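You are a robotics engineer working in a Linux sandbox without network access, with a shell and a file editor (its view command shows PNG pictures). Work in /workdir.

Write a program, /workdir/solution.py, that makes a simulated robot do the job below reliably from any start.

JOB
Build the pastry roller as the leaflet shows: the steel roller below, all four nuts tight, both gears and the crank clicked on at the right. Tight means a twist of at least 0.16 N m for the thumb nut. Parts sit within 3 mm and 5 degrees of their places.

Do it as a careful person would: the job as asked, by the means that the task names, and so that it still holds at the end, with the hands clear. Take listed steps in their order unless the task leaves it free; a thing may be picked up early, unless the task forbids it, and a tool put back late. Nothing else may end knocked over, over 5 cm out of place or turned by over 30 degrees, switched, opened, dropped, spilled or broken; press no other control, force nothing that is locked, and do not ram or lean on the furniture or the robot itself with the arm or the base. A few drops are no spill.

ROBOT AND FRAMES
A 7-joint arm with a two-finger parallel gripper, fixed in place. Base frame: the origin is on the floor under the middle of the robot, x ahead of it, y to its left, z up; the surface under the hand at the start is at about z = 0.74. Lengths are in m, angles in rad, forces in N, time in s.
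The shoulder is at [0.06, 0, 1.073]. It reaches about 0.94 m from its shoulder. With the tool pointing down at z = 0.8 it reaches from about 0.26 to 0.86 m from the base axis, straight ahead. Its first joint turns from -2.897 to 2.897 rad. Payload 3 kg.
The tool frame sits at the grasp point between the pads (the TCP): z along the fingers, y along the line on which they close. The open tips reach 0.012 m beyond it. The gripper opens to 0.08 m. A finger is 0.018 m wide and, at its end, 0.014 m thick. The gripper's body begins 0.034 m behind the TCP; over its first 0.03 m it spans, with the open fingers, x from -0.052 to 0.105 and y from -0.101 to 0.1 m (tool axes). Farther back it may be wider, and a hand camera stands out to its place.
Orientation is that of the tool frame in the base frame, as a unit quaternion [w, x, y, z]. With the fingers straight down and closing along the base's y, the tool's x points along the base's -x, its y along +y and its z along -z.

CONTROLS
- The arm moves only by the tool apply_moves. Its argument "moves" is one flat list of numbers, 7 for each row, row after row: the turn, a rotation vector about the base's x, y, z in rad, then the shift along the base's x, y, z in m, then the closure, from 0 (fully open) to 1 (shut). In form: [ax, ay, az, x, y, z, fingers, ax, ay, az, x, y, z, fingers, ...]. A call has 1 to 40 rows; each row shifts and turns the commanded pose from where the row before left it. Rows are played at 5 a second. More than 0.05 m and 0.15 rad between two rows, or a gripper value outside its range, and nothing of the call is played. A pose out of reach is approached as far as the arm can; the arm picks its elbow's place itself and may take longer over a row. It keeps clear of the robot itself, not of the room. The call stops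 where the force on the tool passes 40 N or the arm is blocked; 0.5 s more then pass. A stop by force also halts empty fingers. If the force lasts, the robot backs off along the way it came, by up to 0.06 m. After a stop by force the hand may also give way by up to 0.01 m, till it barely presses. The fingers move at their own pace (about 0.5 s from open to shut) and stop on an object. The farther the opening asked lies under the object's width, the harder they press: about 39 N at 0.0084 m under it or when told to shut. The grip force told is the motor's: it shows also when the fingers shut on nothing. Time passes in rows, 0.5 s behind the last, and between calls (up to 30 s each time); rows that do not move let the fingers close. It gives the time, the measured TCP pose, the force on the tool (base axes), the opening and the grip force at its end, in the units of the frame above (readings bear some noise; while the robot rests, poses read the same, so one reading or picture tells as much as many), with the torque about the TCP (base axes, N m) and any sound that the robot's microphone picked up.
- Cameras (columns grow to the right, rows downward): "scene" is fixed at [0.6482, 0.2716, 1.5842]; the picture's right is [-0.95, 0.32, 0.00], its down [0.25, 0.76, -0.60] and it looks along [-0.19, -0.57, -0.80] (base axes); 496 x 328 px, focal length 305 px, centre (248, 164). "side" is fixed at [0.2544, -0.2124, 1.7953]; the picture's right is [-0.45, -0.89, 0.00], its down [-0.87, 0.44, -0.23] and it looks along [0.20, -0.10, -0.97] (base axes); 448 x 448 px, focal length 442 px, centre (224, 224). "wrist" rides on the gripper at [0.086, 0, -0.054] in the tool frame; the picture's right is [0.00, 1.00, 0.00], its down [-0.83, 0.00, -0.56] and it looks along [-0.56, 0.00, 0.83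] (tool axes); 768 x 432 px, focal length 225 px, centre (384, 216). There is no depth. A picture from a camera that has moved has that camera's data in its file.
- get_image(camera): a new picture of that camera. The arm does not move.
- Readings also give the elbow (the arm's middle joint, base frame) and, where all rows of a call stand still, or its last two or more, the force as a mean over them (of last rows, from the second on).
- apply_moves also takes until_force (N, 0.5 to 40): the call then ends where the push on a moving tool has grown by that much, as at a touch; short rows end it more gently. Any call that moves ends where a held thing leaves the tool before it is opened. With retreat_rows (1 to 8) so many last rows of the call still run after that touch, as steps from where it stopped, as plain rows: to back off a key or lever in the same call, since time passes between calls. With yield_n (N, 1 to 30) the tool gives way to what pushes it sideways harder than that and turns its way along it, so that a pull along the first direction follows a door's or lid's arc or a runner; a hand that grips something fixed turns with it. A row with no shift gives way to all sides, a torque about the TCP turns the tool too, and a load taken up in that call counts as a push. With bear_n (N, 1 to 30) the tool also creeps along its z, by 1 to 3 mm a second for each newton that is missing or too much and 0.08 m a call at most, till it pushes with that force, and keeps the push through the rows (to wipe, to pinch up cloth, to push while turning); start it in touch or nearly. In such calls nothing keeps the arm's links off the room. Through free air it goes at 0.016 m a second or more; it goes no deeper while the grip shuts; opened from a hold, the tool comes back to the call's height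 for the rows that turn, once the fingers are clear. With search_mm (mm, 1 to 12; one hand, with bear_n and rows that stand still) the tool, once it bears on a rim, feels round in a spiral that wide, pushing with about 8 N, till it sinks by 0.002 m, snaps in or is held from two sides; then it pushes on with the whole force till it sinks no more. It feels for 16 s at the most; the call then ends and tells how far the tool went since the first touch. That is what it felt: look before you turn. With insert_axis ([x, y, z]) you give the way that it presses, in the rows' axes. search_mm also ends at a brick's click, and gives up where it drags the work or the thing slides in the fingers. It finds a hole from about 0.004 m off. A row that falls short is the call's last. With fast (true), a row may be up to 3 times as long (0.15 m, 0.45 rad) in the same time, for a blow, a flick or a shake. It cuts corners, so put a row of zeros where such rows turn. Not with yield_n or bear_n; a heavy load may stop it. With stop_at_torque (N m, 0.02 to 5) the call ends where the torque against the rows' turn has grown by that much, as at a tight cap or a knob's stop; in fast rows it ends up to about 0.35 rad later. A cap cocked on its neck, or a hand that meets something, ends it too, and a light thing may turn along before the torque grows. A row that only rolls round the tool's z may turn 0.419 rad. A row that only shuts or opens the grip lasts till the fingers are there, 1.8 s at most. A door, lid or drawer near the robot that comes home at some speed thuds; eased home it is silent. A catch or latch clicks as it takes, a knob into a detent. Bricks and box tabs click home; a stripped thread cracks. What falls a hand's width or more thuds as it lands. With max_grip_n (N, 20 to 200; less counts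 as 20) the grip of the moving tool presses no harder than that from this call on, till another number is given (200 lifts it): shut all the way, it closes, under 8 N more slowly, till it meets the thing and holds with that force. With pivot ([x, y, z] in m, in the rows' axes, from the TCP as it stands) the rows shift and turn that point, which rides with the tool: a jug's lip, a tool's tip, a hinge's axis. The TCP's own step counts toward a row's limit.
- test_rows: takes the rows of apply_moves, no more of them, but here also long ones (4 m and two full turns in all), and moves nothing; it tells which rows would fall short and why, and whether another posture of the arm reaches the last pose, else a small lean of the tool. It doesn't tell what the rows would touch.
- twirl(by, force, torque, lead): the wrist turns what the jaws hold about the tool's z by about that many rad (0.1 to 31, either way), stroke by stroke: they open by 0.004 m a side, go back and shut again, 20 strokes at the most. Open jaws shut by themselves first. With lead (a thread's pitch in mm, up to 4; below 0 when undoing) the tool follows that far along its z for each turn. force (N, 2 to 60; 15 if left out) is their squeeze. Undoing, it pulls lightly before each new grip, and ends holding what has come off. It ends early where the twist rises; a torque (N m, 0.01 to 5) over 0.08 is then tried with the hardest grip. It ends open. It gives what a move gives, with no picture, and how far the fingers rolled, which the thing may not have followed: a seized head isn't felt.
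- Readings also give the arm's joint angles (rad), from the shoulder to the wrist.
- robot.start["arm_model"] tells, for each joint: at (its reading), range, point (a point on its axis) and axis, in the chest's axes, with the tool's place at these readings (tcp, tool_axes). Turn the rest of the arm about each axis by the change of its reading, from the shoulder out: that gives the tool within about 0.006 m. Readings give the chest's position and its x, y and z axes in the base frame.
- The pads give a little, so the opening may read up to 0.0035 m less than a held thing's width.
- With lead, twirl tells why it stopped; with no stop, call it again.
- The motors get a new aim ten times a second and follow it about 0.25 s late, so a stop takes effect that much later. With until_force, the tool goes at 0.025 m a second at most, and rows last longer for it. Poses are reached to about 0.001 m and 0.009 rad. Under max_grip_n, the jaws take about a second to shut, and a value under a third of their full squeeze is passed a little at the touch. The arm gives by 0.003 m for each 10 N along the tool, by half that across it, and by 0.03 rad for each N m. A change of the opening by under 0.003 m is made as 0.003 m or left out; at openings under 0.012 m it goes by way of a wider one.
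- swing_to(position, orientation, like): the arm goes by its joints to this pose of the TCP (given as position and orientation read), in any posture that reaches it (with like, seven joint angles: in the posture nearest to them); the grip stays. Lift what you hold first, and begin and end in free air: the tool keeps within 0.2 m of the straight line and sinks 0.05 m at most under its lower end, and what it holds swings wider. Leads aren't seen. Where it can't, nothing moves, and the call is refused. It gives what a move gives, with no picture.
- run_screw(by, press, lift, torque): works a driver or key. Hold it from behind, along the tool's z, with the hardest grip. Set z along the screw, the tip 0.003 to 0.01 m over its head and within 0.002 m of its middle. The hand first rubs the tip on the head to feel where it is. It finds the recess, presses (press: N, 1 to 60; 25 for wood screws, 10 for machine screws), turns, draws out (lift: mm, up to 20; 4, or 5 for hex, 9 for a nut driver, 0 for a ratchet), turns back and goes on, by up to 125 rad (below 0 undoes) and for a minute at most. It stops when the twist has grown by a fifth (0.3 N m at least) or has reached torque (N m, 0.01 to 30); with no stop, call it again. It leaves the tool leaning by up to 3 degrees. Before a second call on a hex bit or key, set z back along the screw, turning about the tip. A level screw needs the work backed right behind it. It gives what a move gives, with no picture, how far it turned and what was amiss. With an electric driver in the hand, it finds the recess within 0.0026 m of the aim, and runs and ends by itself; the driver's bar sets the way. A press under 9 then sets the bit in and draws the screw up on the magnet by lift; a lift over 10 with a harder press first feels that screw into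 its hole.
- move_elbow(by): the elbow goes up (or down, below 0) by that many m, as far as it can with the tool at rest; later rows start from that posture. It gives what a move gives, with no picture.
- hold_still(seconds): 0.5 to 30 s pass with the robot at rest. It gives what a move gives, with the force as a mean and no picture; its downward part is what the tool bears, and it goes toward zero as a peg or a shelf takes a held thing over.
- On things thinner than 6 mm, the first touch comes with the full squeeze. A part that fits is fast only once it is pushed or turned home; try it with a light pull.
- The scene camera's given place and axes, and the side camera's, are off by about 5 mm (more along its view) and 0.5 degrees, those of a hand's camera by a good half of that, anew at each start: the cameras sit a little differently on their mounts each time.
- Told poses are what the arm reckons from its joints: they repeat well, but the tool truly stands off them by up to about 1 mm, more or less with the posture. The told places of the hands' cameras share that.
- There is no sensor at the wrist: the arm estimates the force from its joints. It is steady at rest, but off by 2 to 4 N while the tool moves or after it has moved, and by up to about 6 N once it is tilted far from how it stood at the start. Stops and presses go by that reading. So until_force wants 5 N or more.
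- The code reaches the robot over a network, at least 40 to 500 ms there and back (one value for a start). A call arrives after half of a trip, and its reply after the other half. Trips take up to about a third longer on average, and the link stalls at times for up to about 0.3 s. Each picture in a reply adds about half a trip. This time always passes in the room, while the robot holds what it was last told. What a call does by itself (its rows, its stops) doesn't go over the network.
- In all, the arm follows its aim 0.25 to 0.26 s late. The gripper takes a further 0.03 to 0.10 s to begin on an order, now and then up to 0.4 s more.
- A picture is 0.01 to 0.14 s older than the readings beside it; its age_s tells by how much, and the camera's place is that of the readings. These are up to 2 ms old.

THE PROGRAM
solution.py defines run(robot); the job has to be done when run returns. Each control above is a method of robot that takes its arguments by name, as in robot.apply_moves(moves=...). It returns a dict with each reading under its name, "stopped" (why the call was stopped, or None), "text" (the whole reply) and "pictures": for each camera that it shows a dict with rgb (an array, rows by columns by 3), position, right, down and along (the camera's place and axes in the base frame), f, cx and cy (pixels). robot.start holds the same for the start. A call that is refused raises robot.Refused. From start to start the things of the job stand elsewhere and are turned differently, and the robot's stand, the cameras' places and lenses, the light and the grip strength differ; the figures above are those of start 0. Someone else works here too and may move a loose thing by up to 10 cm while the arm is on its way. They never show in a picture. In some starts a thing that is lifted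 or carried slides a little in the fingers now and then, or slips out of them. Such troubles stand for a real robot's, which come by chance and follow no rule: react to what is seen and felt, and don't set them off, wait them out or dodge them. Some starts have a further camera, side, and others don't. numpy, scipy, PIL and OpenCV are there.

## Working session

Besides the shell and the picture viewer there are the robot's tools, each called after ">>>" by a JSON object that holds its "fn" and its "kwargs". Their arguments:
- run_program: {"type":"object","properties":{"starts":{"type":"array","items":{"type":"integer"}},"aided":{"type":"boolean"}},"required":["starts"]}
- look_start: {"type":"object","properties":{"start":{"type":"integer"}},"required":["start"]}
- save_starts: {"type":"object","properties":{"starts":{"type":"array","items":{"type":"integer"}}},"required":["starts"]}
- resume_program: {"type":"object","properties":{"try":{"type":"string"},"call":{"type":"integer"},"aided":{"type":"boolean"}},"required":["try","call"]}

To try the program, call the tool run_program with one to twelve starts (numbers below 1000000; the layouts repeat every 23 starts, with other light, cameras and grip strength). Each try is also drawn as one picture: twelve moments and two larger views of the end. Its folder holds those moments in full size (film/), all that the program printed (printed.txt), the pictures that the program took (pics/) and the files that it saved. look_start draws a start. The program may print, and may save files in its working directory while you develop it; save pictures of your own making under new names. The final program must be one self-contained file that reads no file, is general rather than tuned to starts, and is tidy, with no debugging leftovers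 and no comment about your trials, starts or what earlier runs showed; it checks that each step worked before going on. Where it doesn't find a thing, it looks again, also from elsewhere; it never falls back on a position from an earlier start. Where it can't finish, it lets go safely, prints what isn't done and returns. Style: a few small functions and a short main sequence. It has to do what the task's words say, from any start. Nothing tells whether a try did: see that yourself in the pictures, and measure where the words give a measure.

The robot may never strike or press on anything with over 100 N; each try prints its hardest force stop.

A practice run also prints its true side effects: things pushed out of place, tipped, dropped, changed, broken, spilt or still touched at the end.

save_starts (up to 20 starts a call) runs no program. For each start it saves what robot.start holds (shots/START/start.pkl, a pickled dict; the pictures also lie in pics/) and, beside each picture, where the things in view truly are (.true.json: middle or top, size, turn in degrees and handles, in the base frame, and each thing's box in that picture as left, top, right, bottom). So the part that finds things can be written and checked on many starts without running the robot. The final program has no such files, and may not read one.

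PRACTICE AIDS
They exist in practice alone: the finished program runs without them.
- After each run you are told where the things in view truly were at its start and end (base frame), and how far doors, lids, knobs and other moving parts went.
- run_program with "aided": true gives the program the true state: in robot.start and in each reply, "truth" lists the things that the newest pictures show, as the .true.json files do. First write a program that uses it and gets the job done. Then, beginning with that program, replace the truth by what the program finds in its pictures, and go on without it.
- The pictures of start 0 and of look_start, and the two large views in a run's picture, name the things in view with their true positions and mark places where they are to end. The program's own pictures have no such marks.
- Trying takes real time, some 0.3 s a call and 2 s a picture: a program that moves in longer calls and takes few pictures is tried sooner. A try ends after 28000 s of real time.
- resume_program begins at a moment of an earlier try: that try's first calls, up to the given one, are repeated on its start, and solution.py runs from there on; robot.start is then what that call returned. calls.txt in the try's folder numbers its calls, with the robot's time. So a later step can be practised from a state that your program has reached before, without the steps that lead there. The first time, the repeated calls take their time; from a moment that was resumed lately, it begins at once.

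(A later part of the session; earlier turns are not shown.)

```bash
cd /workdir && cat src/e_room.py src/e_search.py
```

```text
# ---------------------------------------------------------------- moving about the room

@functools.lru_cache
def hand(width_mm):
    return Shape([box(38, 204, (-82, -34.5)), box(64, 204, (-105, -82)), box((-52.5, -19), 31, (-82, -45)),
                  box((76, 107.5), 30, (-82, -48)), box((19, 78), 14, (-96, -70)), rod(2, (-280, -105), 104),
                  box(60, 180, (-160, -105)), *fingers(width_mm * MM)])


FOREARM = Shape([rod(1, (-56, 130), 104), box(84, (15, 128), (-200, 0)), rod(2, (-400, -160), 120)])
SLANTS = [Z] + [Z + slant * turn(Z, heading)[:3, 0] for slant in (0.3, 0.9) for heading in range(0, 360, 45)]


class Room:
    """The arm among the things that are known, and the thing that it holds."""

    def __init__(self, robot):
        self.robot, self.arm = robot, Arm(robot)
        self.things, self.base, self.table, self.lens = [], None, 0.74, np.eye(4)
        self.held, self.in_hand, self.grip, self.origin = None, np.eye(4), 0.0, None
        self.built, self.ground = [], None
        self.lost, self.fresh, self.spurned, self.misses = [], [], [], []

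    def look(self):
        view = View(self.robot.get_image(camera='wrist')['pictures']['wrist'], self.arm.width, self.lens)
        self.arm.tool = view.tool
        if self.held:
            self.held.frame = view.tool @ self.in_hand
        return view

    def others(self, *spared):
        return [thing for thing in self.things if thing not in spared and thing is not self.held]

    def loose(self, *kinds):
        return [thing for thing in self.others() if thing.kind in (kinds or KIT) and not thing.seat]

    def seated(self, seat):
        return next((thing for thing in self.things if thing.seat is seat), None)

    def lacks(self, kind):
        return sum(entry.kind is kind for entry in self.things + self.built) < KIT[kind]

    def forget(self, thing):
        """Gives up the belief in a thing's place, and notes where to look for it first."""
        self.things.remove(thing)
        self.lost.append((thing.kind, thing.heart))

    def merge(self, thing):
        """Counts a part that is home as a piece of the base from now on."""
        self.things.remove(thing)
        self.built.append(thing.seat)
        self.base.kind = with_part(self.base.kind, thing.seat)

    def move_base(self, frame):
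        change = frame @ np.linalg.inv(self.base.frame)
        for thing in self.things:
            if thing.seat or thing is self.base:
                thing.frame = change @ thing.frame

    def on_table(self, point):
        return np.r_[point[:2], self.table]

    def cloud(self, *spared):
        return np.asfortranarray(np.vstack([np.zeros((1, 3))] + [thing.skin for thing in self.others(*spared)]))

    def clearance(self, tool, width, cloud, reach=0.03):
        """How far the hand stays from the points and from the table."""
        shape = hand(round(width / MM))
        return min(shape.gap(cloud, tool, reach), (shape.edges[:, :3] @ tool[2, :3]).min() + tool[2, 3] - self.table + MM)

    def link_clearance(self, joints, cloud):
        """How far the forearm stays from the points and from the table."""
        _, points, axes = self.arm.model.forward(joints)
        frame = pose(np.array([np.cross(axes[5], axes[4]), axes[5], axes[4]]).T, points[5])
        return min(FOREARM.gap(cloud, frame), carry(frame, FOREARM.edges[:, :3])[:, 2].min() - self.table)

    def posture(self, first, last, cloud):
        """Joint angles for one pose from which the arm gets on to another with its forearm clear, or None."""
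        for elbow in (0, 0.5, -0.5):
            joints = self.arm.model.posture(first, elbow)
            onward = None if joints is None else self.arm.model.solve(last, joints)
            if onward is None:
                return None
            if min(self.link_clearance(joints, cloud), self.link_clearance(onward, cloud)) > 8 * MM:
                return joints
        return None

    def path_clearance(self, joints, cloud):
        """How far the hand, the links and the held thing stay from everything."""
        tool = self.arm.model.forward(joints)[0]
        gaps = [self.clearance(tool, max(self.arm.width, self.arm.opening), cloud), self.link_clearance(joints, cloud)]
        if self.held:
            load = Thing(self.held.kind, tool @ self.in_hand)
            return np.array(gaps + [min(load.gap(cloud), load.skin[:, 2].min() - self.table)])
        return np.array(gaps)

    def climb(self, joints, height, cloud):
        """The joint angles at the top of a clear way up to a height, straight or else by the shoulder, or None."""
        tool, least = self.arm.model.forward(joints)[0], np.minimum(self.path_clearance(joints, cloud) - MM, 2 * MM)
        for slant in [*SLANTS, None]:
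            top = joints
            for rise in np.arange(0, height - tool[2, 3], 0.012) + 0.012:
                top = top - 0.02 * np.eye(7)[1] if slant is None else self.arm.model.solve(shift(rise * slant) @ tool, top)
                if top is None or (self.path_clearance(top, cloud) < least).any():
                    break
            else:
                return top
        return None

    def route(self, end, lowest, cloud):
        """The lowest way to a posture that keeps clear: the joint angles at both ends of its level part."""
        for spare in (20 * MM, 8 * MM):
            for height in self.table + np.arange(lowest, 0.47, 0.036):
                tops = [self.climb(joints, height, cloud) for joints in (self.arm.joints, end)]
                if any(top is None for top in tops):
                    break
                path = np.linspace(*tops, int(np.abs(tops[1] - tops[0]).max() / 0.03) + 2)
                if all(self.path_clearance(joints, cloud).min() > spare for joints in path):
                    return tops
        raise Blocked('there is no free way')

    def slide(self, start, end, goal, cloud):
        """Goes straight to a pose, feeling its way where the room between the two postures is narrow."""
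        narrow = min(self.path_clearance(joints, cloud).min() for joints in np.linspace(start, end, 9)) < 7 * MM
        self.expect_free(self.arm.move(goal, pace=0.01, until_force=18) if narrow else self.arm.move(goal))

    def travel(self, goal, onward=None, lowest=0.1):
        """Goes to a pose through free air, in a posture that suits the pose that comes after it."""
        arm, cloud = self.arm, self.cloud()
        end = self.posture(goal, goal if onward is None else onward, cloud)
        if end is None:
            raise Blocked('a pose is out of reach')
        up, over = self.route(end, lowest, cloud)
        self.slide(arm.joints, up, arm.model.forward(up)[0], cloud)
        self.expect_free(arm.swing(over))
        self.slide(over, end, goal, cloud)

    def expect_held(self):
        """Notices when the held thing has left the fingers."""
        if self.held and (self.arm.width < 0.5 * self.grip or 'left the tool' in str(self.arm.reply['stopped'])):
            thing, self.held = self.held, None
            thing.frame = self.arm.tool @ self.in_hand
            self.forget(thing)
            raise Trouble(f'the {thing.kind.name} slipped out')

    def expect_free(self, stopped):
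        self.expect_held()
        if stopped:
            untouched = "robot's body" in stopped or stopped == 'fell short'
            raise (Blocked if untouched else Trouble)(f'the arm was stopped: {stopped}')


# ---------------------------------------------------------------- searching

THREE_SIDES = ((-50, 75), (0, 70), (50, 75))


def look_at(room, point, swing=0, pitch=75, distance=0.3):
    """A picture of a point, from as steep and as near as the arm can get safely, or None."""
    offset, cloud = point - room.arm.model.shoulder, room.cloud()
    for flatter, farther in sorted(itertools.product(range(0, 49, 8), (0, 0.04, 0.08, 0.14)),
                                   key=lambda pair: pair[0] + 300 * pair[1]):
        sight = turn(Z, bearing(offset) + swing) @ turn(Y, pitch - flatter)
        tool = shift(point) @ sight @ pose(np.array([Y, Z, X]).T) @ shift(-(distance + farther) * Z) @ inverse(MOUNT)
        joints = room.posture(tool, tool, cloud) if tool[2, 3] > room.table + 0.15 else None
        if joints is not None and room.path_clearance(joints, cloud).min() > 25 * MM:
            try:
                room.travel(tool, lowest=0.15)
            except Blocked:
                continue
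            return room.look()
    return None


def looks(room, point, angles, distance):
    views = [look_at(room, point, swing, pitch, distance) for swing, pitch in angles]
    return [view for view in views if view]


def ring_round(room, middle, radius):
    """Points on the table round a middle that are in reach and not behind the leaflet, in one sweep."""
    count, shoulder = int(radius * 20) + 1, room.on_table(room.arm.model.shoulder)
    outward = unit(middle - shoulder)
    points = [middle + radius * carry(turn(Z, 360 * (i + 0.5) / count), outward) for i in range(count)]
    leaflets = [inverse(thing.frame) for thing in room.things if thing.kind is LEAFLET]
    return [point for point in points if 0.3 < np.linalg.norm(point - shoulder) < 0.98
            and all(carry(leaflet, point)[1] < 0.05 for leaflet in leaflets)]


def vacant(room, thing):
    """Whether a thing can be where it seems: in reach, on the table, in free room, and not at a spurned place."""
    others = [other for other in room.others(thing) if other.kind not in (*STANDS.values(), HOLDER)]
    spurned = sum(np.linalg.norm(point - thing.heart) < 12 * MM for point in room.spurned)
    return (spurned < 2 and np.linalg.norm((thing.heart - room.arm.model.shoulder)[:2]) < 1.0
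            and thing.heart[2] > room.table and thing.skin[:, 2].min() > room.table - 10 * MM
            and all(np.linalg.norm(other.heart - thing.heart) > 12 * MM and other.gap(thing.heart[None]) > 0
                    and other.gap(thing.skin) > -4 * MM for other in others))


def recognise(room, kind, places, views):
    """The part that the pictures show at the places, in any posture, or None."""
    found = []
    for postures, least in ((kind.postures, SURE), (kind.leans, FAIR)):
        found += candidates(kind, postures, places, views, room.others(), askew=True)
        for merit, thing in sorted(found, key=score, reverse=True):
            if merit > least and vacant(room, thing):
                note('spot', kind.name, round(merit, 2), thing.heart.round(2) * 100, thing.frame[2, :3], view=views[-1], things=[thing])
                thing.frame = shift(np.clip(room.table - thing.skin[:, 2].min(), 0, 3 * MM) * Z) @ thing.frame
                return thing
    return None


def adopt(room, kind, views, point, heights, radius):
    """Takes note of a part that the pictures show near a point, and a closer look confirms; tells whether they do."""
    thing = recognise(room, kind, [(view, room.on_table(point) + up * Z, radius) for view in views for up in heights], views)
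    if thing and np.linalg.norm((thing.heart - point)[:2]) > 0.05:
        point, closer = thing.heart, looks(room, thing.heart, THREE_SIDES, 0.24)
        places = [(view, room.on_table(point) + up * Z, 0.04) for view in closer for up in heights]
        thing = recognise(room, kind, places, views + closer) if closer else thing
    if thing:
        room.things.append(thing)
        room.fresh.append(thing)
    return bool(thing)


def confirm(room, thing, views):
    """Whether the pictures show a known thing in its place, or cannot tell."""
    trial, others = Thing(thing.kind, thing.frame), room.others(thing)
    if len(best_views(views, trial, others, 2)) < 2:
        return True
    shown = rate(trial, views, others) > FAIR - 0.1
    if shown and apart(thing.frame, trial.frame)[0] > 2 * MM:
        thing.frame = trial.frame
    return shown


def examine(room, kind, point, heights, radius):
    """Looks at a place from three sides for a missing part, and for changes round it; tells whether it was found."""
    views = looks(room, point, THREE_SIDES, 0.22 + radius / 2)
    doubted = [thing for thing in room.loose()
               if np.linalg.norm((thing.heart - point)[:2]) < radius + 0.04 and not confirm(room, thing, views)]
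    room.things = [thing for thing in room.things if thing not in doubted]
    found = adopt(room, kind, views, point, heights, radius)
    for thing in doubted:
        note('doubted', thing.kind.name)
        if vacant(room, thing) and confirm(room, thing, views):
            room.things.append(thing)
        elif not adopt(room, thing.kind, views, thing.heart, [0], 0.12):
            room.lost.append((thing.kind, thing.heart))
    return found


def identify(room, kinds, places, thorough):
    """Takes note of the missing things that the pictures show; if thorough, also examines doubtful ones."""
    views, examined = [place[0] for place in places], []
    groups = [[place] for place in places] if thorough else [places]
    found = [entry for kind in kinds if room.lacks(kind) for group in groups
             for entry in candidates(kind, kind.postures if thorough else kind.rests, group, views, room.others(), thorough)]
    for merit, thing in sorted(found, key=score, reverse=True):
        if merit > DOUBTFUL - 0.05 and room.lacks(thing.kind) and vacant(room, thing):
            tried = [point for kind, point in examined if kind is thing.kind]
            if merit > SURE and not thorough:
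                room.things.append(thing)
            elif thorough and len(tried) < 4 and all(np.linalg.norm(thing.heart - point) > 0.04 for point in tried):
                examined.append((thing.kind, thing.heart))
                examine(room, thing.kind, thing.heart, [0], 0.05)


def search(room, kinds, radii, swing=0, places=()):
    """Looks for missing things in widening rings round the base, till it has them all."""
    places = list(places)
    for radius in radii:
        points = ring_round(room, room.on_table(room.base.heart), radius)
        views = [look_at(room, point, swing, distance=0.3 + 0.1 * radius) for point in points]
        places += [(view, point, 0.26) for view, point in zip(views, points) if view]
        identify(room, kinds, places, thorough=False)
        if not any(map(room.lacks, kinds)):
            return
    identify(room, [kind for kind in kinds if kind.holds], places, thorough=True)
    identify(room, kinds, places, thorough=False)


def find_near(room, kind, point):
    """Looks for a part round the place where it was lost: on the table, on the base, and a little farther off."""
    over_base = int(np.linalg.norm((point - room.base.heart)[:2]) < 0.22)
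    tries = [(room.on_table(point) + 0.05 * over_base * Z, [0, 0.012], 0.16)]
    tries += [(room.base.heart + 0.1 * Z, np.arange(0.05, 0.18, 0.018), 0.13)] * over_base
    tries += [(spot, [0], 0.13) for spot in ring_round(room, room.on_table(point), 0.17)]
    for spot, heights, radius in tries:
        if examine(room, kind, spot, heights, radius):
            return


def find(room, kind):
    """Finds a part of a kind: all over the table, then from other sides."""
    for swing in (0, 60, -60):
        search(room, [kind], (0.14, 0.33, 0.55), swing)
        if room.loose(kind):
            return
    raise Hopeless(f'the {kind.name} is not to be seen')


def spot_base(room, fixed):
    """A first idea of the base, from the fixed cameras or else from a sweep of the hand's."""
    shoulder = room.on_table(room.arm.model.shoulder)
    points = [shoulder + carry(turn(Z, angle), 0.55 * X) for angle in (0, 40, 80, 120, -40, -80, -120)]
    sweep = ((look_at(room, point, pitch=60, distance=0.48), point, 0.4) for point in points)
    for view, middle, radius in itertools.chain([(view, shoulder, 0.9) for view in fixed], sweep):
        found = view and candidates(BASE, BASE.rests, [(view, middle, radius)], [view], [])
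        if found and found[0][0] > FAIR:
            yield found[0][1]


def fit_lens(base, views):
    """Fits the base and the mounting of the hand's camera together; gives the merit, the base and the lens."""
    for view in views:
        view.camera = view.told
    merit = fit(base, views, (0.1, 0.1, 10, 10, 10, 0.3), (), (12, 10, 8, 6, 4, 3, 2, 1.5, 1.5), lens_slack=MOUNTING)
    return merit, base, inverse(views[0].told) @ views[0].camera


def calibrate(room, guess):
    """Finds the base, trying it both ways round, and the true lens; gives the pictures, if they agree."""
    room.things, room.lens = [guess], np.eye(4)
    views = looks(room, guess.heart + 0.05 * Z, ((-70, 60), (-30, 80), (0, 56), (30, 80), (70, 60)), 0.29)
    if len(views) < 3:
        return []
    found = candidates(BASE, BASE.rests, [(view, room.on_table(guess.heart), 0.13) for view in views[1:3]], views, [])
    frames = [base.frame @ way for _, base in [(0, guess), *found[:3]] for way in (UPRIGHT, HALF_TURN)]
    merit, base, lens = max((fit_lens(Thing(BASE, frame), views) for frame in frames), key=score)
    if merit < FAIR:
        return []
    room.things, room.base, room.lens = [base], base, lens
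    for view in views:
        view.camera = view.told @ lens
    return views


def find_leaflet(room, fixed):
    """The leaflet stands near the base and is in the way of the hand."""
    middle = room.on_table(room.base.heart)
    for view in fixed:
        fit(room.base, [view], (0,) * 6, lens_slack=(0.5, 0.5, 0.5, 5, 5, 8))
    views = fixed[:1] + looks(room, middle + 0.2 * Z, ((-30, 35), (30, 35)), 0.3)
    found = candidates(LEAFLET, LEAFLET.rests, [(view, middle, 0.45) for view in views], views, [room.base])
    room.things += [thing for merit, thing in found[:1] if merit > DOUBTFUL]


def survey(room):
    """Finds the base, the leaflet and the parts of the kit."""
    pictures = room.robot.start['pictures']
    fixed = [View(pictures[name], None, np.eye(4)) for name in ('scene', 'side') if name in pictures]
    room.arm.move(shift(max(room.table + 0.36 - room.arm.aim[2, 3], 0) * Z) @ room.arm.aim)
    views = next(filter(None, (calibrate(room, guess) for guess in spot_base(room, fixed))), None)
    if not views:
        raise Trouble('the base is not to be seen')
    find_leaflet(room, fixed)
    middle = room.on_table(room.base.heart)
    search(room, list(KIT), (0.33, 0.55), places=[(view, middle, 0.26) for view in views])
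    room.ground = cv2.convexHull(np.float32([point[:2] for point in room.cloud()[1:] if point[2] < room.table + 0.03]))
    for thing in room.loose(*STANDS, FEED):
        level = np.array([unit(thing.frame[:3, 0] * (1, 1, 0)), unit(np.cross(Z, thing.frame[:3, 0])), Z]).T
        stand = STANDS.get(thing.kind, HOLDER)
        raised = thing.skin[:, 2].min() > room.table + 4 * MM
        if raised and (stand is not HOLDER or room.lacks(HOLDER)):
            room.things.append(Thing(stand, pose(level, room.on_table(thing.frame[:3, 3]))))
```

```bash
cd /workdir && cat src/f_plan.py
```

```text
# ---------------------------------------------------------------- choosing a hold

PLAY, MARGIN, ROOMY, HOVER = 10 * MM, 2 * MM, 8 * MM, 28 * MM
TIPS = Shape(fingers(0)[::3]).corners
Goal = collections.namedtuple('Goal', 'frames way lead slide margin seat', defaults=(-Z, 40 * MM, 9.1 * MM, MARGIN, None))
Stance = collections.namedtuple('Stance', 'cost tool opening short', defaults=(None, None, 0))
Plan = collections.namedtuple('Plan', 'cost thing goal hold pick place', defaults=(None,) * 5)

# The hand may meet a light part askew, since the pads square it up as they shut: turn, cost, wider opening.
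SQUARE = [(np.eye(4), 0, 0)]
SKEWS = SQUARE + [(at(z=-0.3 * abs(bank)) @ turn(X, bank) @ turn(Z, yaw), 1 + (abs(bank) + abs(yaw)) / 20,
                   (0.1 * abs(bank) + 0.4 * abs(yaw)) * MM)
                  for bank in (0, -10, 10, -18, 18) for yaw in (0, -20, 20, -35, 35) if bank or yaw]


def goal_at(room, seat):
    frames = room.base.frame @ seat.frame @ max(seat.kind.twins, seat.kind.fits, key=len)
    return Goal(frames, room.base.frame[:3, :3] @ seat.way, seat.entry + HOVER, seat.slide, seat=seat)


def possible(room, tools):
    """Which tool poses come from above, stay over the table and lie within reach."""
    lowest = (tools[..., 2, :3] @ hand(26).corners.T).min(-1) + tools[..., 2, 3]
    return (tools[..., 2, 2] < -0.24) & (lowest > room.table - ROOMY) & room.arm.model.within_reach(tools)


def stances(room, frames, hold, skews=SQUARE):
    """The ways to put the hand on a part in any of some poses, the most upright first."""
    turns, costs, wider = (np.array(column) for column in zip(*skews))
    tools = (frames @ hold.frame)[:, None] @ turns
    lean, bank = np.degrees(np.arccos(np.clip(-tools[..., 2, 2], -1, 1))), np.degrees(np.abs(tools[..., 2, 1]))
    costs = costs + lean / 45 + bank / 15
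    found = [Stance(costs[i, j], tools[i, j], min(hold.width + PLAY + wider[j], OPEN))
             for i, j in np.argwhere(possible(room, tools))]
    return sorted(found, key=score)


def repetition(stance, miss):
    """How much a stance repeats one that failed, as a whole and in where the fingertips go."""
    tips = [carry(one.tool, np.outer((1, -1), Y) * (one.opening / 2 + 7 * MM)) for one in (stance, miss)]
    return 2 * (np.abs(stance.tool - miss.tool).max() < 0.02) + 4 * np.exp(-cdist(*tips).min() / 0.02)


def pick_stances(room, thing, hold):
    found = stances(room, thing.frame @ thing.kind.twins, hold, SKEWS if thing.kind.light else SQUARE)
    return sorted([stance._replace(cost=stance.cost + sum(repetition(stance, miss) for miss in room.misses))
                   for stance in found], key=score)


def strain(room, poses, opening, cloud, margin=MARGIN):
    """How hard it is to take the open hand through the poses, or infinity."""
    gap = 1.0
    for tool in poses:
        gap = min(gap, room.clearance(tool, opening, cloud, ROOMY))
        if gap < margin:
            return np.inf
    model, joints = room.arm.model, room.posture(poses[-1], poses[0], cloud)
    if joints is None:
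        return np.inf
    spare = np.minimum(joints - model.limits[:, 0], model.limits[:, 1] - joints)
    cramp = np.maximum(np.array([0.3, 0.3, 0.3, 0.9, 0.3, 0.3, 0.6]) - spare, 0).sum()
    return 0.5 * max(0, 1 - gap / ROOMY) + 2 * cramp + 0.03 * abs(joints[6] - model.limits[6].mean())


def judge_pick(room, stance, everything, rest):
    """Adds the cost of going in and lifting; each failed try asks for more room from the other things."""
    poses, lifts = [stance.tool @ at(z=-back) for back in (0, 15, 30, 50)], [at(z=up) @ stance.tool for up in (20, 45)]
    cost = strain(room, poses, stance.opening, everything)
    if cost < np.inf:
        gap = min(hand(round(stance.opening / MM)).gap(rest, tool, ROOMY) for tool in poses + lifts)
        cost += np.inf if gap < MARGIN * min(1 + len(room.misses), 3) else 1 - gap / ROOMY
    return stance._replace(cost=stance.cost + cost)


def judge_place(room, stance, goal, rest):
    """Finds how far along the way in the hand can bring the part."""
    for short in np.linspace(0, goal.slide, int(goal.slide / (3 * MM)) + 1):
        if room.clearance(shift(-short * goal.way) @ stance.tool, stance.opening, rest, ROOMY) >= goal.margin:
            poses = [shift(-back * goal.way) @ stance.tool for back in np.linspace(short, goal.lead, 8)]
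            loss = short / 0.06 + 2.5 * (short > 0 and goal.seat.kind in CLICKING) if goal.seat else short / 0.003
            cost = strain(room, poses, stance.opening, rest, goal.margin) + loss
            return stance._replace(cost=stance.cost + cost, short=short)
    return Stance(np.inf)


def best_stance(options, judge, limit=np.inf):
    best = Stance(np.inf)
    for stance in options:
        if stance.cost < min(best.cost, limit):
            best = min(best, judge(stance), key=score)
    return best


def best_pick(room, thing, hold, everything, rest, limit=np.inf):
    return best_stance(pick_stances(room, thing, hold), lambda stance: judge_pick(room, stance, everything, rest), limit)


def best_place(room, hold, goal, rest):
    return best_stance(stances(room, goal.frames, hold), lambda stance: judge_place(room, stance, goal, rest))


def plan_hold(room, thing, goal, holds=None):
    """The best hold that serves both where the thing lies and at the goal, or None."""
    kind, everything, rest = thing.kind, room.cloud(), room.cloud(thing)
    options = []
    for hold in holds or kind.holds:
        places = stances(room, goal.frames, hold)
        picks = places and pick_stances(room, thing, hold)
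        if picks:
            options.append((hold.cost + picks[0].cost + places[0].cost, hold))
    best = Plan(np.inf)
    for bound, hold in sorted(options, key=score):
        if bound < best.cost - 0.3:
            place = best_place(room, hold, goal, rest)
            cost = hold.cost + place.cost
            if cost < best.cost:
                pick = best_pick(room, thing, hold, everything, rest, best.cost - cost)
                best = min(best, Plan(cost + pick.cost, thing, goal, hold, pick, place), key=score)
    return best if best.hold else None


def graspable(room, thing, *ignored, holds=None):
    """Whether the hand can take one of the holds on a thing where it lies."""
    rest = room.cloud(thing, *ignored)
    everything = np.asfortranarray(np.vstack([rest, thing.skin]))
    return any(judge_pick(room, stance, everything, rest).cost < np.inf
               for hold in holds or thing.kind.holds for stance in pick_stances(room, thing, hold))


def inside(room, point):
    """How far a point lies within the outline of the kit as it came, so surely on the table."""
    return cv2.pointPolygonTest(room.ground, tuple(point[:2]), True)


def free_spots(room, thing):
    """Bare places among the parts of the kit, the roomiest and handiest first."""
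    spots = np.array([spot for spot in room.on_table(room.base.heart) + disc(0.55, 0.03) if inside(room, spot) > 0.04])
    roomy = np.minimum(cdist(spots[:, :2], room.cloud(thing)[::2, :2]).min(1), 0.14)
    merit = roomy - 0.3 * np.maximum(np.abs(np.linalg.norm(spots[:, :2], axis=1) - 0.58) - 0.08, 0)
    chosen = []
    for spot in spots[np.argsort(-merit)]:
        if len(chosen) < 3 and all(np.linalg.norm(spot - other) > 0.07 for other in chosen):
            chosen.append(spot)
    return chosen


def resting_places(room, thing, lies=None):
    """Poses in which a thing can be put down for the time being: a free stand first, then the bare table."""
    kind, rest = thing.kind, room.cloud(thing)
    stands = [stand.frame @ kind.rests[0] for stand in room.things if stand.kind is STANDS.get(kind) is RACK]
    bare = [shift(spot) @ turn(Z, heading) @ lie
            for spot in free_spots(room, thing) for lie in lies or kind.lies for heading in range(0, 360, 30)]
    return ([frame for frame in stands if Thing(kind, frame).gap(rest) > MM and apart(frame, thing.frame)[0] > 0.03]
            + [frame for frame in bare if Thing(kind, frame).gap(rest) > 10 * MM])


def plan_detour(room, thing, goal):
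    """The first move of the shortest way to the goal over resting places, or None."""
    kind, rest = thing.kind, room.cloud(thing)
    stops = [Thing(kind, frame) for frame in resting_places(room, thing)]
    for _ in range(4 * graspable(room, thing, holds=kind.holds + kind.spares)):
        wanted = [hold for hold in kind.holds
                  if any(judge_place(room, stance, goal, rest).cost < np.inf for stance in stances(room, goal.frames, hold))]
        onward = [stop for stop in stops if wanted and graspable(room, stop, thing, holds=wanted)]
        if not onward:
            return None
        goal, stops = Goal(np.vstack([stop.frame @ kind.twins for stop in onward])), [s for s in stops if s not in onward]
        plan = plan_hold(room, thing, goal) or plan_hold(room, thing, goal, kind.spares)
        if plan:
            return plan
    return None


def plan_toppling(room, thing):
    """A move that takes a leaning thing to the bare table as it is, to tip over there, or None."""
    kind = thing.kind
    leaning = ((thing.frame @ kind.twins)[:, 2, :3] @ np.array(kind.lies)[:, 2, :3].T).max() < 0.99
    frames = leaning and resting_places(room, thing, [kind.shape.lying(pose(thing.frame[:3, :3]))])
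    return frames and plan_hold(room, thing, Goal(np.vstack([frame @ kind.twins for frame in frames])), kind.holds + kind.spares)


def plan_aside(room, thing):
    """A move that takes a thing out of the way, lying as it does if that can be, or None."""
    frames = sorted(resting_places(room, thing), key=lambda frame: round(abs(frame[2, 3] - thing.frame[2, 3]), 2))
    return next(filter(None, (plan_hold(room, thing, Goal(frame @ thing.kind.twins)) for frame in frames[:24])), None)


@functools.cache
def tip_poses():
    """Assorted poses of the shut hand with its tips a little behind and above the origin, the plainest first."""
    poses = []
    for heading, side, lean, aside, up, behind in np.random.default_rng(0).random((12000, 6)):
        tool = turn(Z, 360 * side) @ turn(Y, 45 * lean) @ turn(Z, 360 * heading) @ UPSIDE_DOWN
        tips = carry(tool, TIPS) / MM
        place = at(-tips[:, 0].max() - 4 - 10 * behind, 36 * aside - 18, 3 + 10 * up - tips[:, 2].min())
        poses.append((lean + 3 * abs(aside - 0.5) + up, place @ tool))
    return np.array([tool for _, tool in sorted(poses, key=score)])


def crowding(thing, cloud):
    """How much the points, the high ones most, hem a thing in."""
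    offsets = cloud - thing.heart
    return np.exp(-np.linalg.norm(offsets[:, :2], axis=1) / 0.04) @ np.clip(offsets[:, 2], 0, 0.1)


def shoves(room, thing, heading, everything, rest):
    """Ever longer pushes towards a heading that give a thing more room, as (cost, thing as it would lie, plan)."""
    aim = shift(np.r_[thing.skin.mean(0)[:2], thing.skin[:, 2].min()]) @ turn(Z, heading)
    skin, least, crowds = carry(inverse(aim), thing.skin), min(thing.gap(rest), 0) - 3 * MM, [crowding(thing, rest)]
    tools = aim @ shift(skin[np.abs(skin[:, 1]) < 14 * MM, 0].min(initial=0) * X) @ tip_poses()
    low = (tools[:, 2, :3] @ TIPS.T).min(1) + tools[:, 2, 3] < thing.skin[:, 2].max() - 3 * MM
    tools, steps = list(tools[possible(room, tools) & low][::-1]), [np.eye(4)]

    def serves(tool):
        return (room.clearance(tool, 0, everything, ROOMY) > MARGIN
                and strain(room, [step @ tool for step in steps], 0, rest) < np.inf
                and strain(room, [tool, at(z=25) @ tool, at(z=50) @ tool], 0, everything) < np.inf)

    for length in np.arange(1, 23) * 0.012:
        steps.insert(0, shift(length * aim[:3, 0]))
        ghost = Thing(thing.kind, steps[0] @ thing.frame)
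        if ghost.gap(rest) < least:
            return
        if inside(room, ghost.heart) > -0.02 and crowding(ghost, rest) < 0.8 * crowds[-1]:
            while tools and not serves(tools[-1]):
                tools.pop()
            crowds.append(crowding(ghost, rest))
            for tool in tools[-1:]:
                plan = Plan(0, thing, pick=Stance(0, tool), place=Stance(0, steps[0] @ tool))
                yield crowds[-1] / crowds[0] + 3 * length, ghost, plan


def plan_shove(room, thing):
    """A push that slides a thing to a place where it can be gripped, or else to a roomier one, or None."""
    everything, rest = room.cloud(), room.cloud(thing)
    headings = [bearing(one.frame[:3, 0]) + angle for one, step in ((room.base, 15), (thing, 90)) for angle in range(0, 360, step)]
    options = sorted((entry for heading in headings for entry in shoves(room, thing, heading, everything, rest)), key=score)
    useful = (plan for holds in (thing.kind.holds, thing.kind.spares) for _, ghost, plan in options[:40]
              if graspable(room, ghost, thing, holds=holds))
    roomiest = (plan for _, _, plan in sorted(options, key=lambda option: crowding(option[1], rest)))
    return next(itertools.chain(useful, roomiest), None)


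def plan_foresight(room, seat):
    """A move for a loose part that could no longer be gripped once the seat is filled, or None."""
    ghost = Thing(seat.kind, room.base.frame @ seat.frame)
    near = [thing for thing in room.loose() if thing.kind not in (seat.kind, HOLDER)
            and cdist(thing.skin[::3], ghost.skin[::3]).min() < 0.13]
    room.things.append(ghost)
    doomed = [thing for thing in near if not graspable(room, thing) and graspable(room, thing, ghost)]
    room.things.remove(ghost)
    return next(filter(None, (plan_aside(room, thing) for thing in doomed)), None)


def plan_clearing(room, thing):
    """A move for the nearest loose part that keeps the hand from a thing, or None."""
    near = sorted([(cdist(other.skin[::3], thing.skin[::3]).min(), other) for other in room.loose()
                   if other is not thing and other.kind.holds], key=score)
    near = [other for distance, other in near if distance < 0.12]
    for holds in (thing.kind.holds, thing.kind.spares):
        if not graspable(room, thing, holds=holds) and graspable(room, thing, *near, holds=holds):
            culprits = [other for other in near if graspable(room, thing, other, holds=holds)] or near
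            return next(filter(None, (plan_aside(room, other) for other in culprits)), None)
    return None


def plan_step(room, seat):
    """The next move towards filling a seat: the part to its place if that can be, else a preparation."""
    goal, things = goal_at(room, seat), room.loose(seat.kind)
    plan = plan_foresight(room, seat) or min(filter(None, (plan_hold(room, thing, goal) for thing in things)),
                                             key=score, default=None)
    fallbacks = itertools.chain((plan_detour(room, thing, goal) for thing in things),
                                (way(room, thing) for way in (plan_toppling, plan_clearing, plan_shove) for thing in things))
    return plan or next(filter(None, fallbacks), None)
```

```bash
cd /workdir && cat dev/ed.py dev/res.sh dev/lg.sh dev/mk.sh; cat dev/r_drop.py; cat dev/r_all.py; sh dev/lg.sh 041 144 200 | tail -40
```

```text
def sub(fn,a,b,cnt=1):
    fn='/workdir/'+fn; s=open(fn).read(); assert a in s,(fn,a); open(fn,'w').write(s.replace(a,b) if cnt==0 else s.replace(a,b,cnt))
def between(fn,a,b,new):
    fn='/workdir/'+fn; s=open(fn).read(); i=s.index(a); j=s.index(b,i) if b else len(s); open(fn,'w').write(s[:i]+new+s[j:])
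def rep(f,a,b):
    p='/workdir/src/'+f; s=open(p).read(); assert s.count(a)==1,(f,a,s.count(a)); open(p,'w').write(s.replace(a,b))
# sh dev/res.sh RUN SEAT [LAST] [extra.py]: builds a solution that resumes at a seat; prints the call number
f=$(ls /workdir/runs/$1/state_$2_*.pkl); echo "STATE='$f'; FIRST=$2; LAST=${3:-99}" > /workdir/tmp/res_cfg.py
sh /workdir/dev/mk.sh dev/full.py tmp/res_cfg.py dev/r_res.py $4; echo $f
for d in /workdir/runs/$1_start${2:-*}; do echo "== ${d##*_}"; grep -E 'DROP|TROUBLE|spot|doubted|GAVE|END|shoved|missing|pressed|base found|plan .* False' $d/log.txt | sed 's/the force on the tool passed its limit at 40 N.*/40N/; s/TROUBLE the /T /; s/ bearing//; s/\[[^]]*\] 0.0 $//' | cut -c1-${3:-96}; done
cd /workdir && python3 dev/build.py dev/rec.py dev/aid.py "$@" && python3 -m py_compile solution.py
import os as _os2
_rng=np.random.default_rng([SEED,int(_os2.getcwd().split('start')[-1])])
for _i in range(11,15): SEATS[_i]=SEATS[_i]._replace(frame=at(z=7.5)@SEATS[_i].frame,entry=8*MM,leeway=4*MM)
def tighten(room,nut): nut.fast=True
_hover=hover; _seen=[]
def hover(room,goal):
    if goal.seat and not any(s is goal.seat for s in _seen):
        _seen.append(goal.seat)
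        if _rng.random()<PROB:
            arm=room.arm; stance=best_place(room,Hold(inverse(room.in_hand),room.grip,0),goal._replace(margin=0.3*MM),room.cloud())
            if stance.cost<np.inf:
                g=shift(-goal.lead*goal.way)@stance.tool; cloud=room.cloud(); end=room.posture(g,stance.tool,cloud); up,over=room.route(end,0.1,cloud)
                P=[arm.aim]+[arm.model.forward(q)[0] for q in np.linspace(up,over,9)]+[g]; rows=[]
                for a,b in zip(P,P[1:]):
                    st=twist(a,b); n=int(max(np.linalg.norm(st[:3])/0.14,np.linalg.norm(st[3:])/0.045))+1; rows+=[[*(st/n),1]]*n
                L=np.cumsum([np.linalg.norm(r[3:6])+0.03*np.linalg.norm(r[:3]) for r in rows]); f=_rng.random(); k=int(np.searchsorted(L,f*L[-1]))
                rows=np.array(rows[:k+3]+[[0]*6+[1]]*3); rows[max(k-1,0):k+3,6]=1-(room.grip+9*MM)/OPEN
                for i in range(0,len(rows),40): arm.call('apply_moves',moves=rows[i:i+40].ravel().tolist())
                arm.aim=arm.tool; note('DROP',room.held.kind.name,round(f,2),carry(inverse(room.base.frame),arm.tool[:3,3]).round(3)*1000,arm.width); room.expect_held()
    return _hover(room,goal)
def run(robot):
    room=dev_room(robot); survey(room); note('missing',[k.name for k in KIT if room.lacks(k)],'yaw err',[round((t['yaw']-bearing(room.base.frame[:3,0])+180)%360-180) for t in robot.start.get('truth') or [] if 'base' in t['name']][:1],rel(np.eye(4),room.lens).round(1)); dev_build(room)
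#370 T grip on the double failed [46]
#397 spot double 0.71 [58. -7. 75.] [-1. -0. 0.] err 1 [47]
#403 shoved [ 2. -1.5 0.1] [-1.2, -0.2, 2.3] None 
#418 spot double 0.68 [63. -3. 75.] [-1. -0. -0.] err 1 [48]
#418 plan double False 4.6 [76. 58. 58. -8. 33. 0.] 
#481 pressed 0.1 False [-4.1, 2.3, 12.5] 0 [58]
#501 pressed 0.1 False [-3.7, 2.5, 13.4] 0 [61]
#521 pressed 0.1 True [-2.4, -0.3, 2.4] 0 [64]
#541 pressed 0.1 True [-1.8, 0.7, 2.1] 0 [67]
#561 pressed 0.1 True [-1.9, -0.4, -0.1] 0 [70]
#581 pressed 0.1 True [-1.9, -0.9, 0.9] 0 [73]
#601 pressed 0.1 True [-3.1, 0.9, 0.5] 0 [76]
#621 pressed 0.1 True [-2.2, 0.6, 0.7] 0 [79]
#641 pressed 0.1 True [0.0, -0.5, 1.0] 0 [82]
#661 pressed 0.1 True [-2.2, 0.5, 0.3] 0 [85]
#681 pressed 0.1 True [-1.6, 0.3, 0.9] 0 [88]
#701 pressed 0.1 True [-4.4, -0.4, 0.7] 0 [91]
#721 pressed 0.1 True [-2.9, -1.5, 0.4] 0 [94]
#741 pressed 0.1 True [-1.3, -0.6, 1.1] 0 [97]
#761 pressed 0.1 True [-4.7, -0.8, 1.7] 0 [100]
#781 pressed 0.1 True [-2.9, -0.5, -0.4] 0 [103]
#801 pressed 0.1 True [-2.7, 0.2, -0.9] 0 [106]
#821 pressed 0.1 True [-2.4, 2.0, 1.2] 0 [109]
#841 pressed 0.1 True [-0.8, 1.1, 1.3] 0 [112]
#861 pressed 0.1 True [-3.1, 0.1, 2.7] 0 [115]
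#881 pressed 0.1 True [-3.9, 0.4, 2.2] 0 [118]
#901 pressed 0.1 True [-3.2, -1.7, 1.7] 0 [121]
#921 pressed 0.1 True [-1.0, -0.6, -0.9] 0 [124]
#941 pressed 0.1 True [-1.4, 1.4, 0.5] 0 [127]
#961 pressed 0.1 True [-1.4, -0.5, -0.1] 0 [130]
#981 pressed 0.1 True [-2.8, 0.1, 0.2] 0 [133]
#1001 pressed 0.1 True [-1.4, 1.2, 1.8] 0 [136]
#1021 pressed 0.1 True [0.1, -1.4, 2.2] 0 [139]
#1041 pressed 0.1 True [-0.1, -1.2, 0.8] 0 [142]
#1061 pressed 0.1 True [-3.2, -0.9, 1.8] 0 [145]
#1081 pressed 0.1 True [-1.1, -1.4, 1.5] 0 [148]
#1101 pressed 0.1 True [-2.6, 0.5, 1.1] 0 [151]
#1121 pressed 0.1 True [-1.6, -1.1, 0.6] 0 [154]
#1141 pressed 0.1 False [-5.9, 1.2, 15.1] 0 [157]
#1142 GAVE UP the double is not fitted 
```

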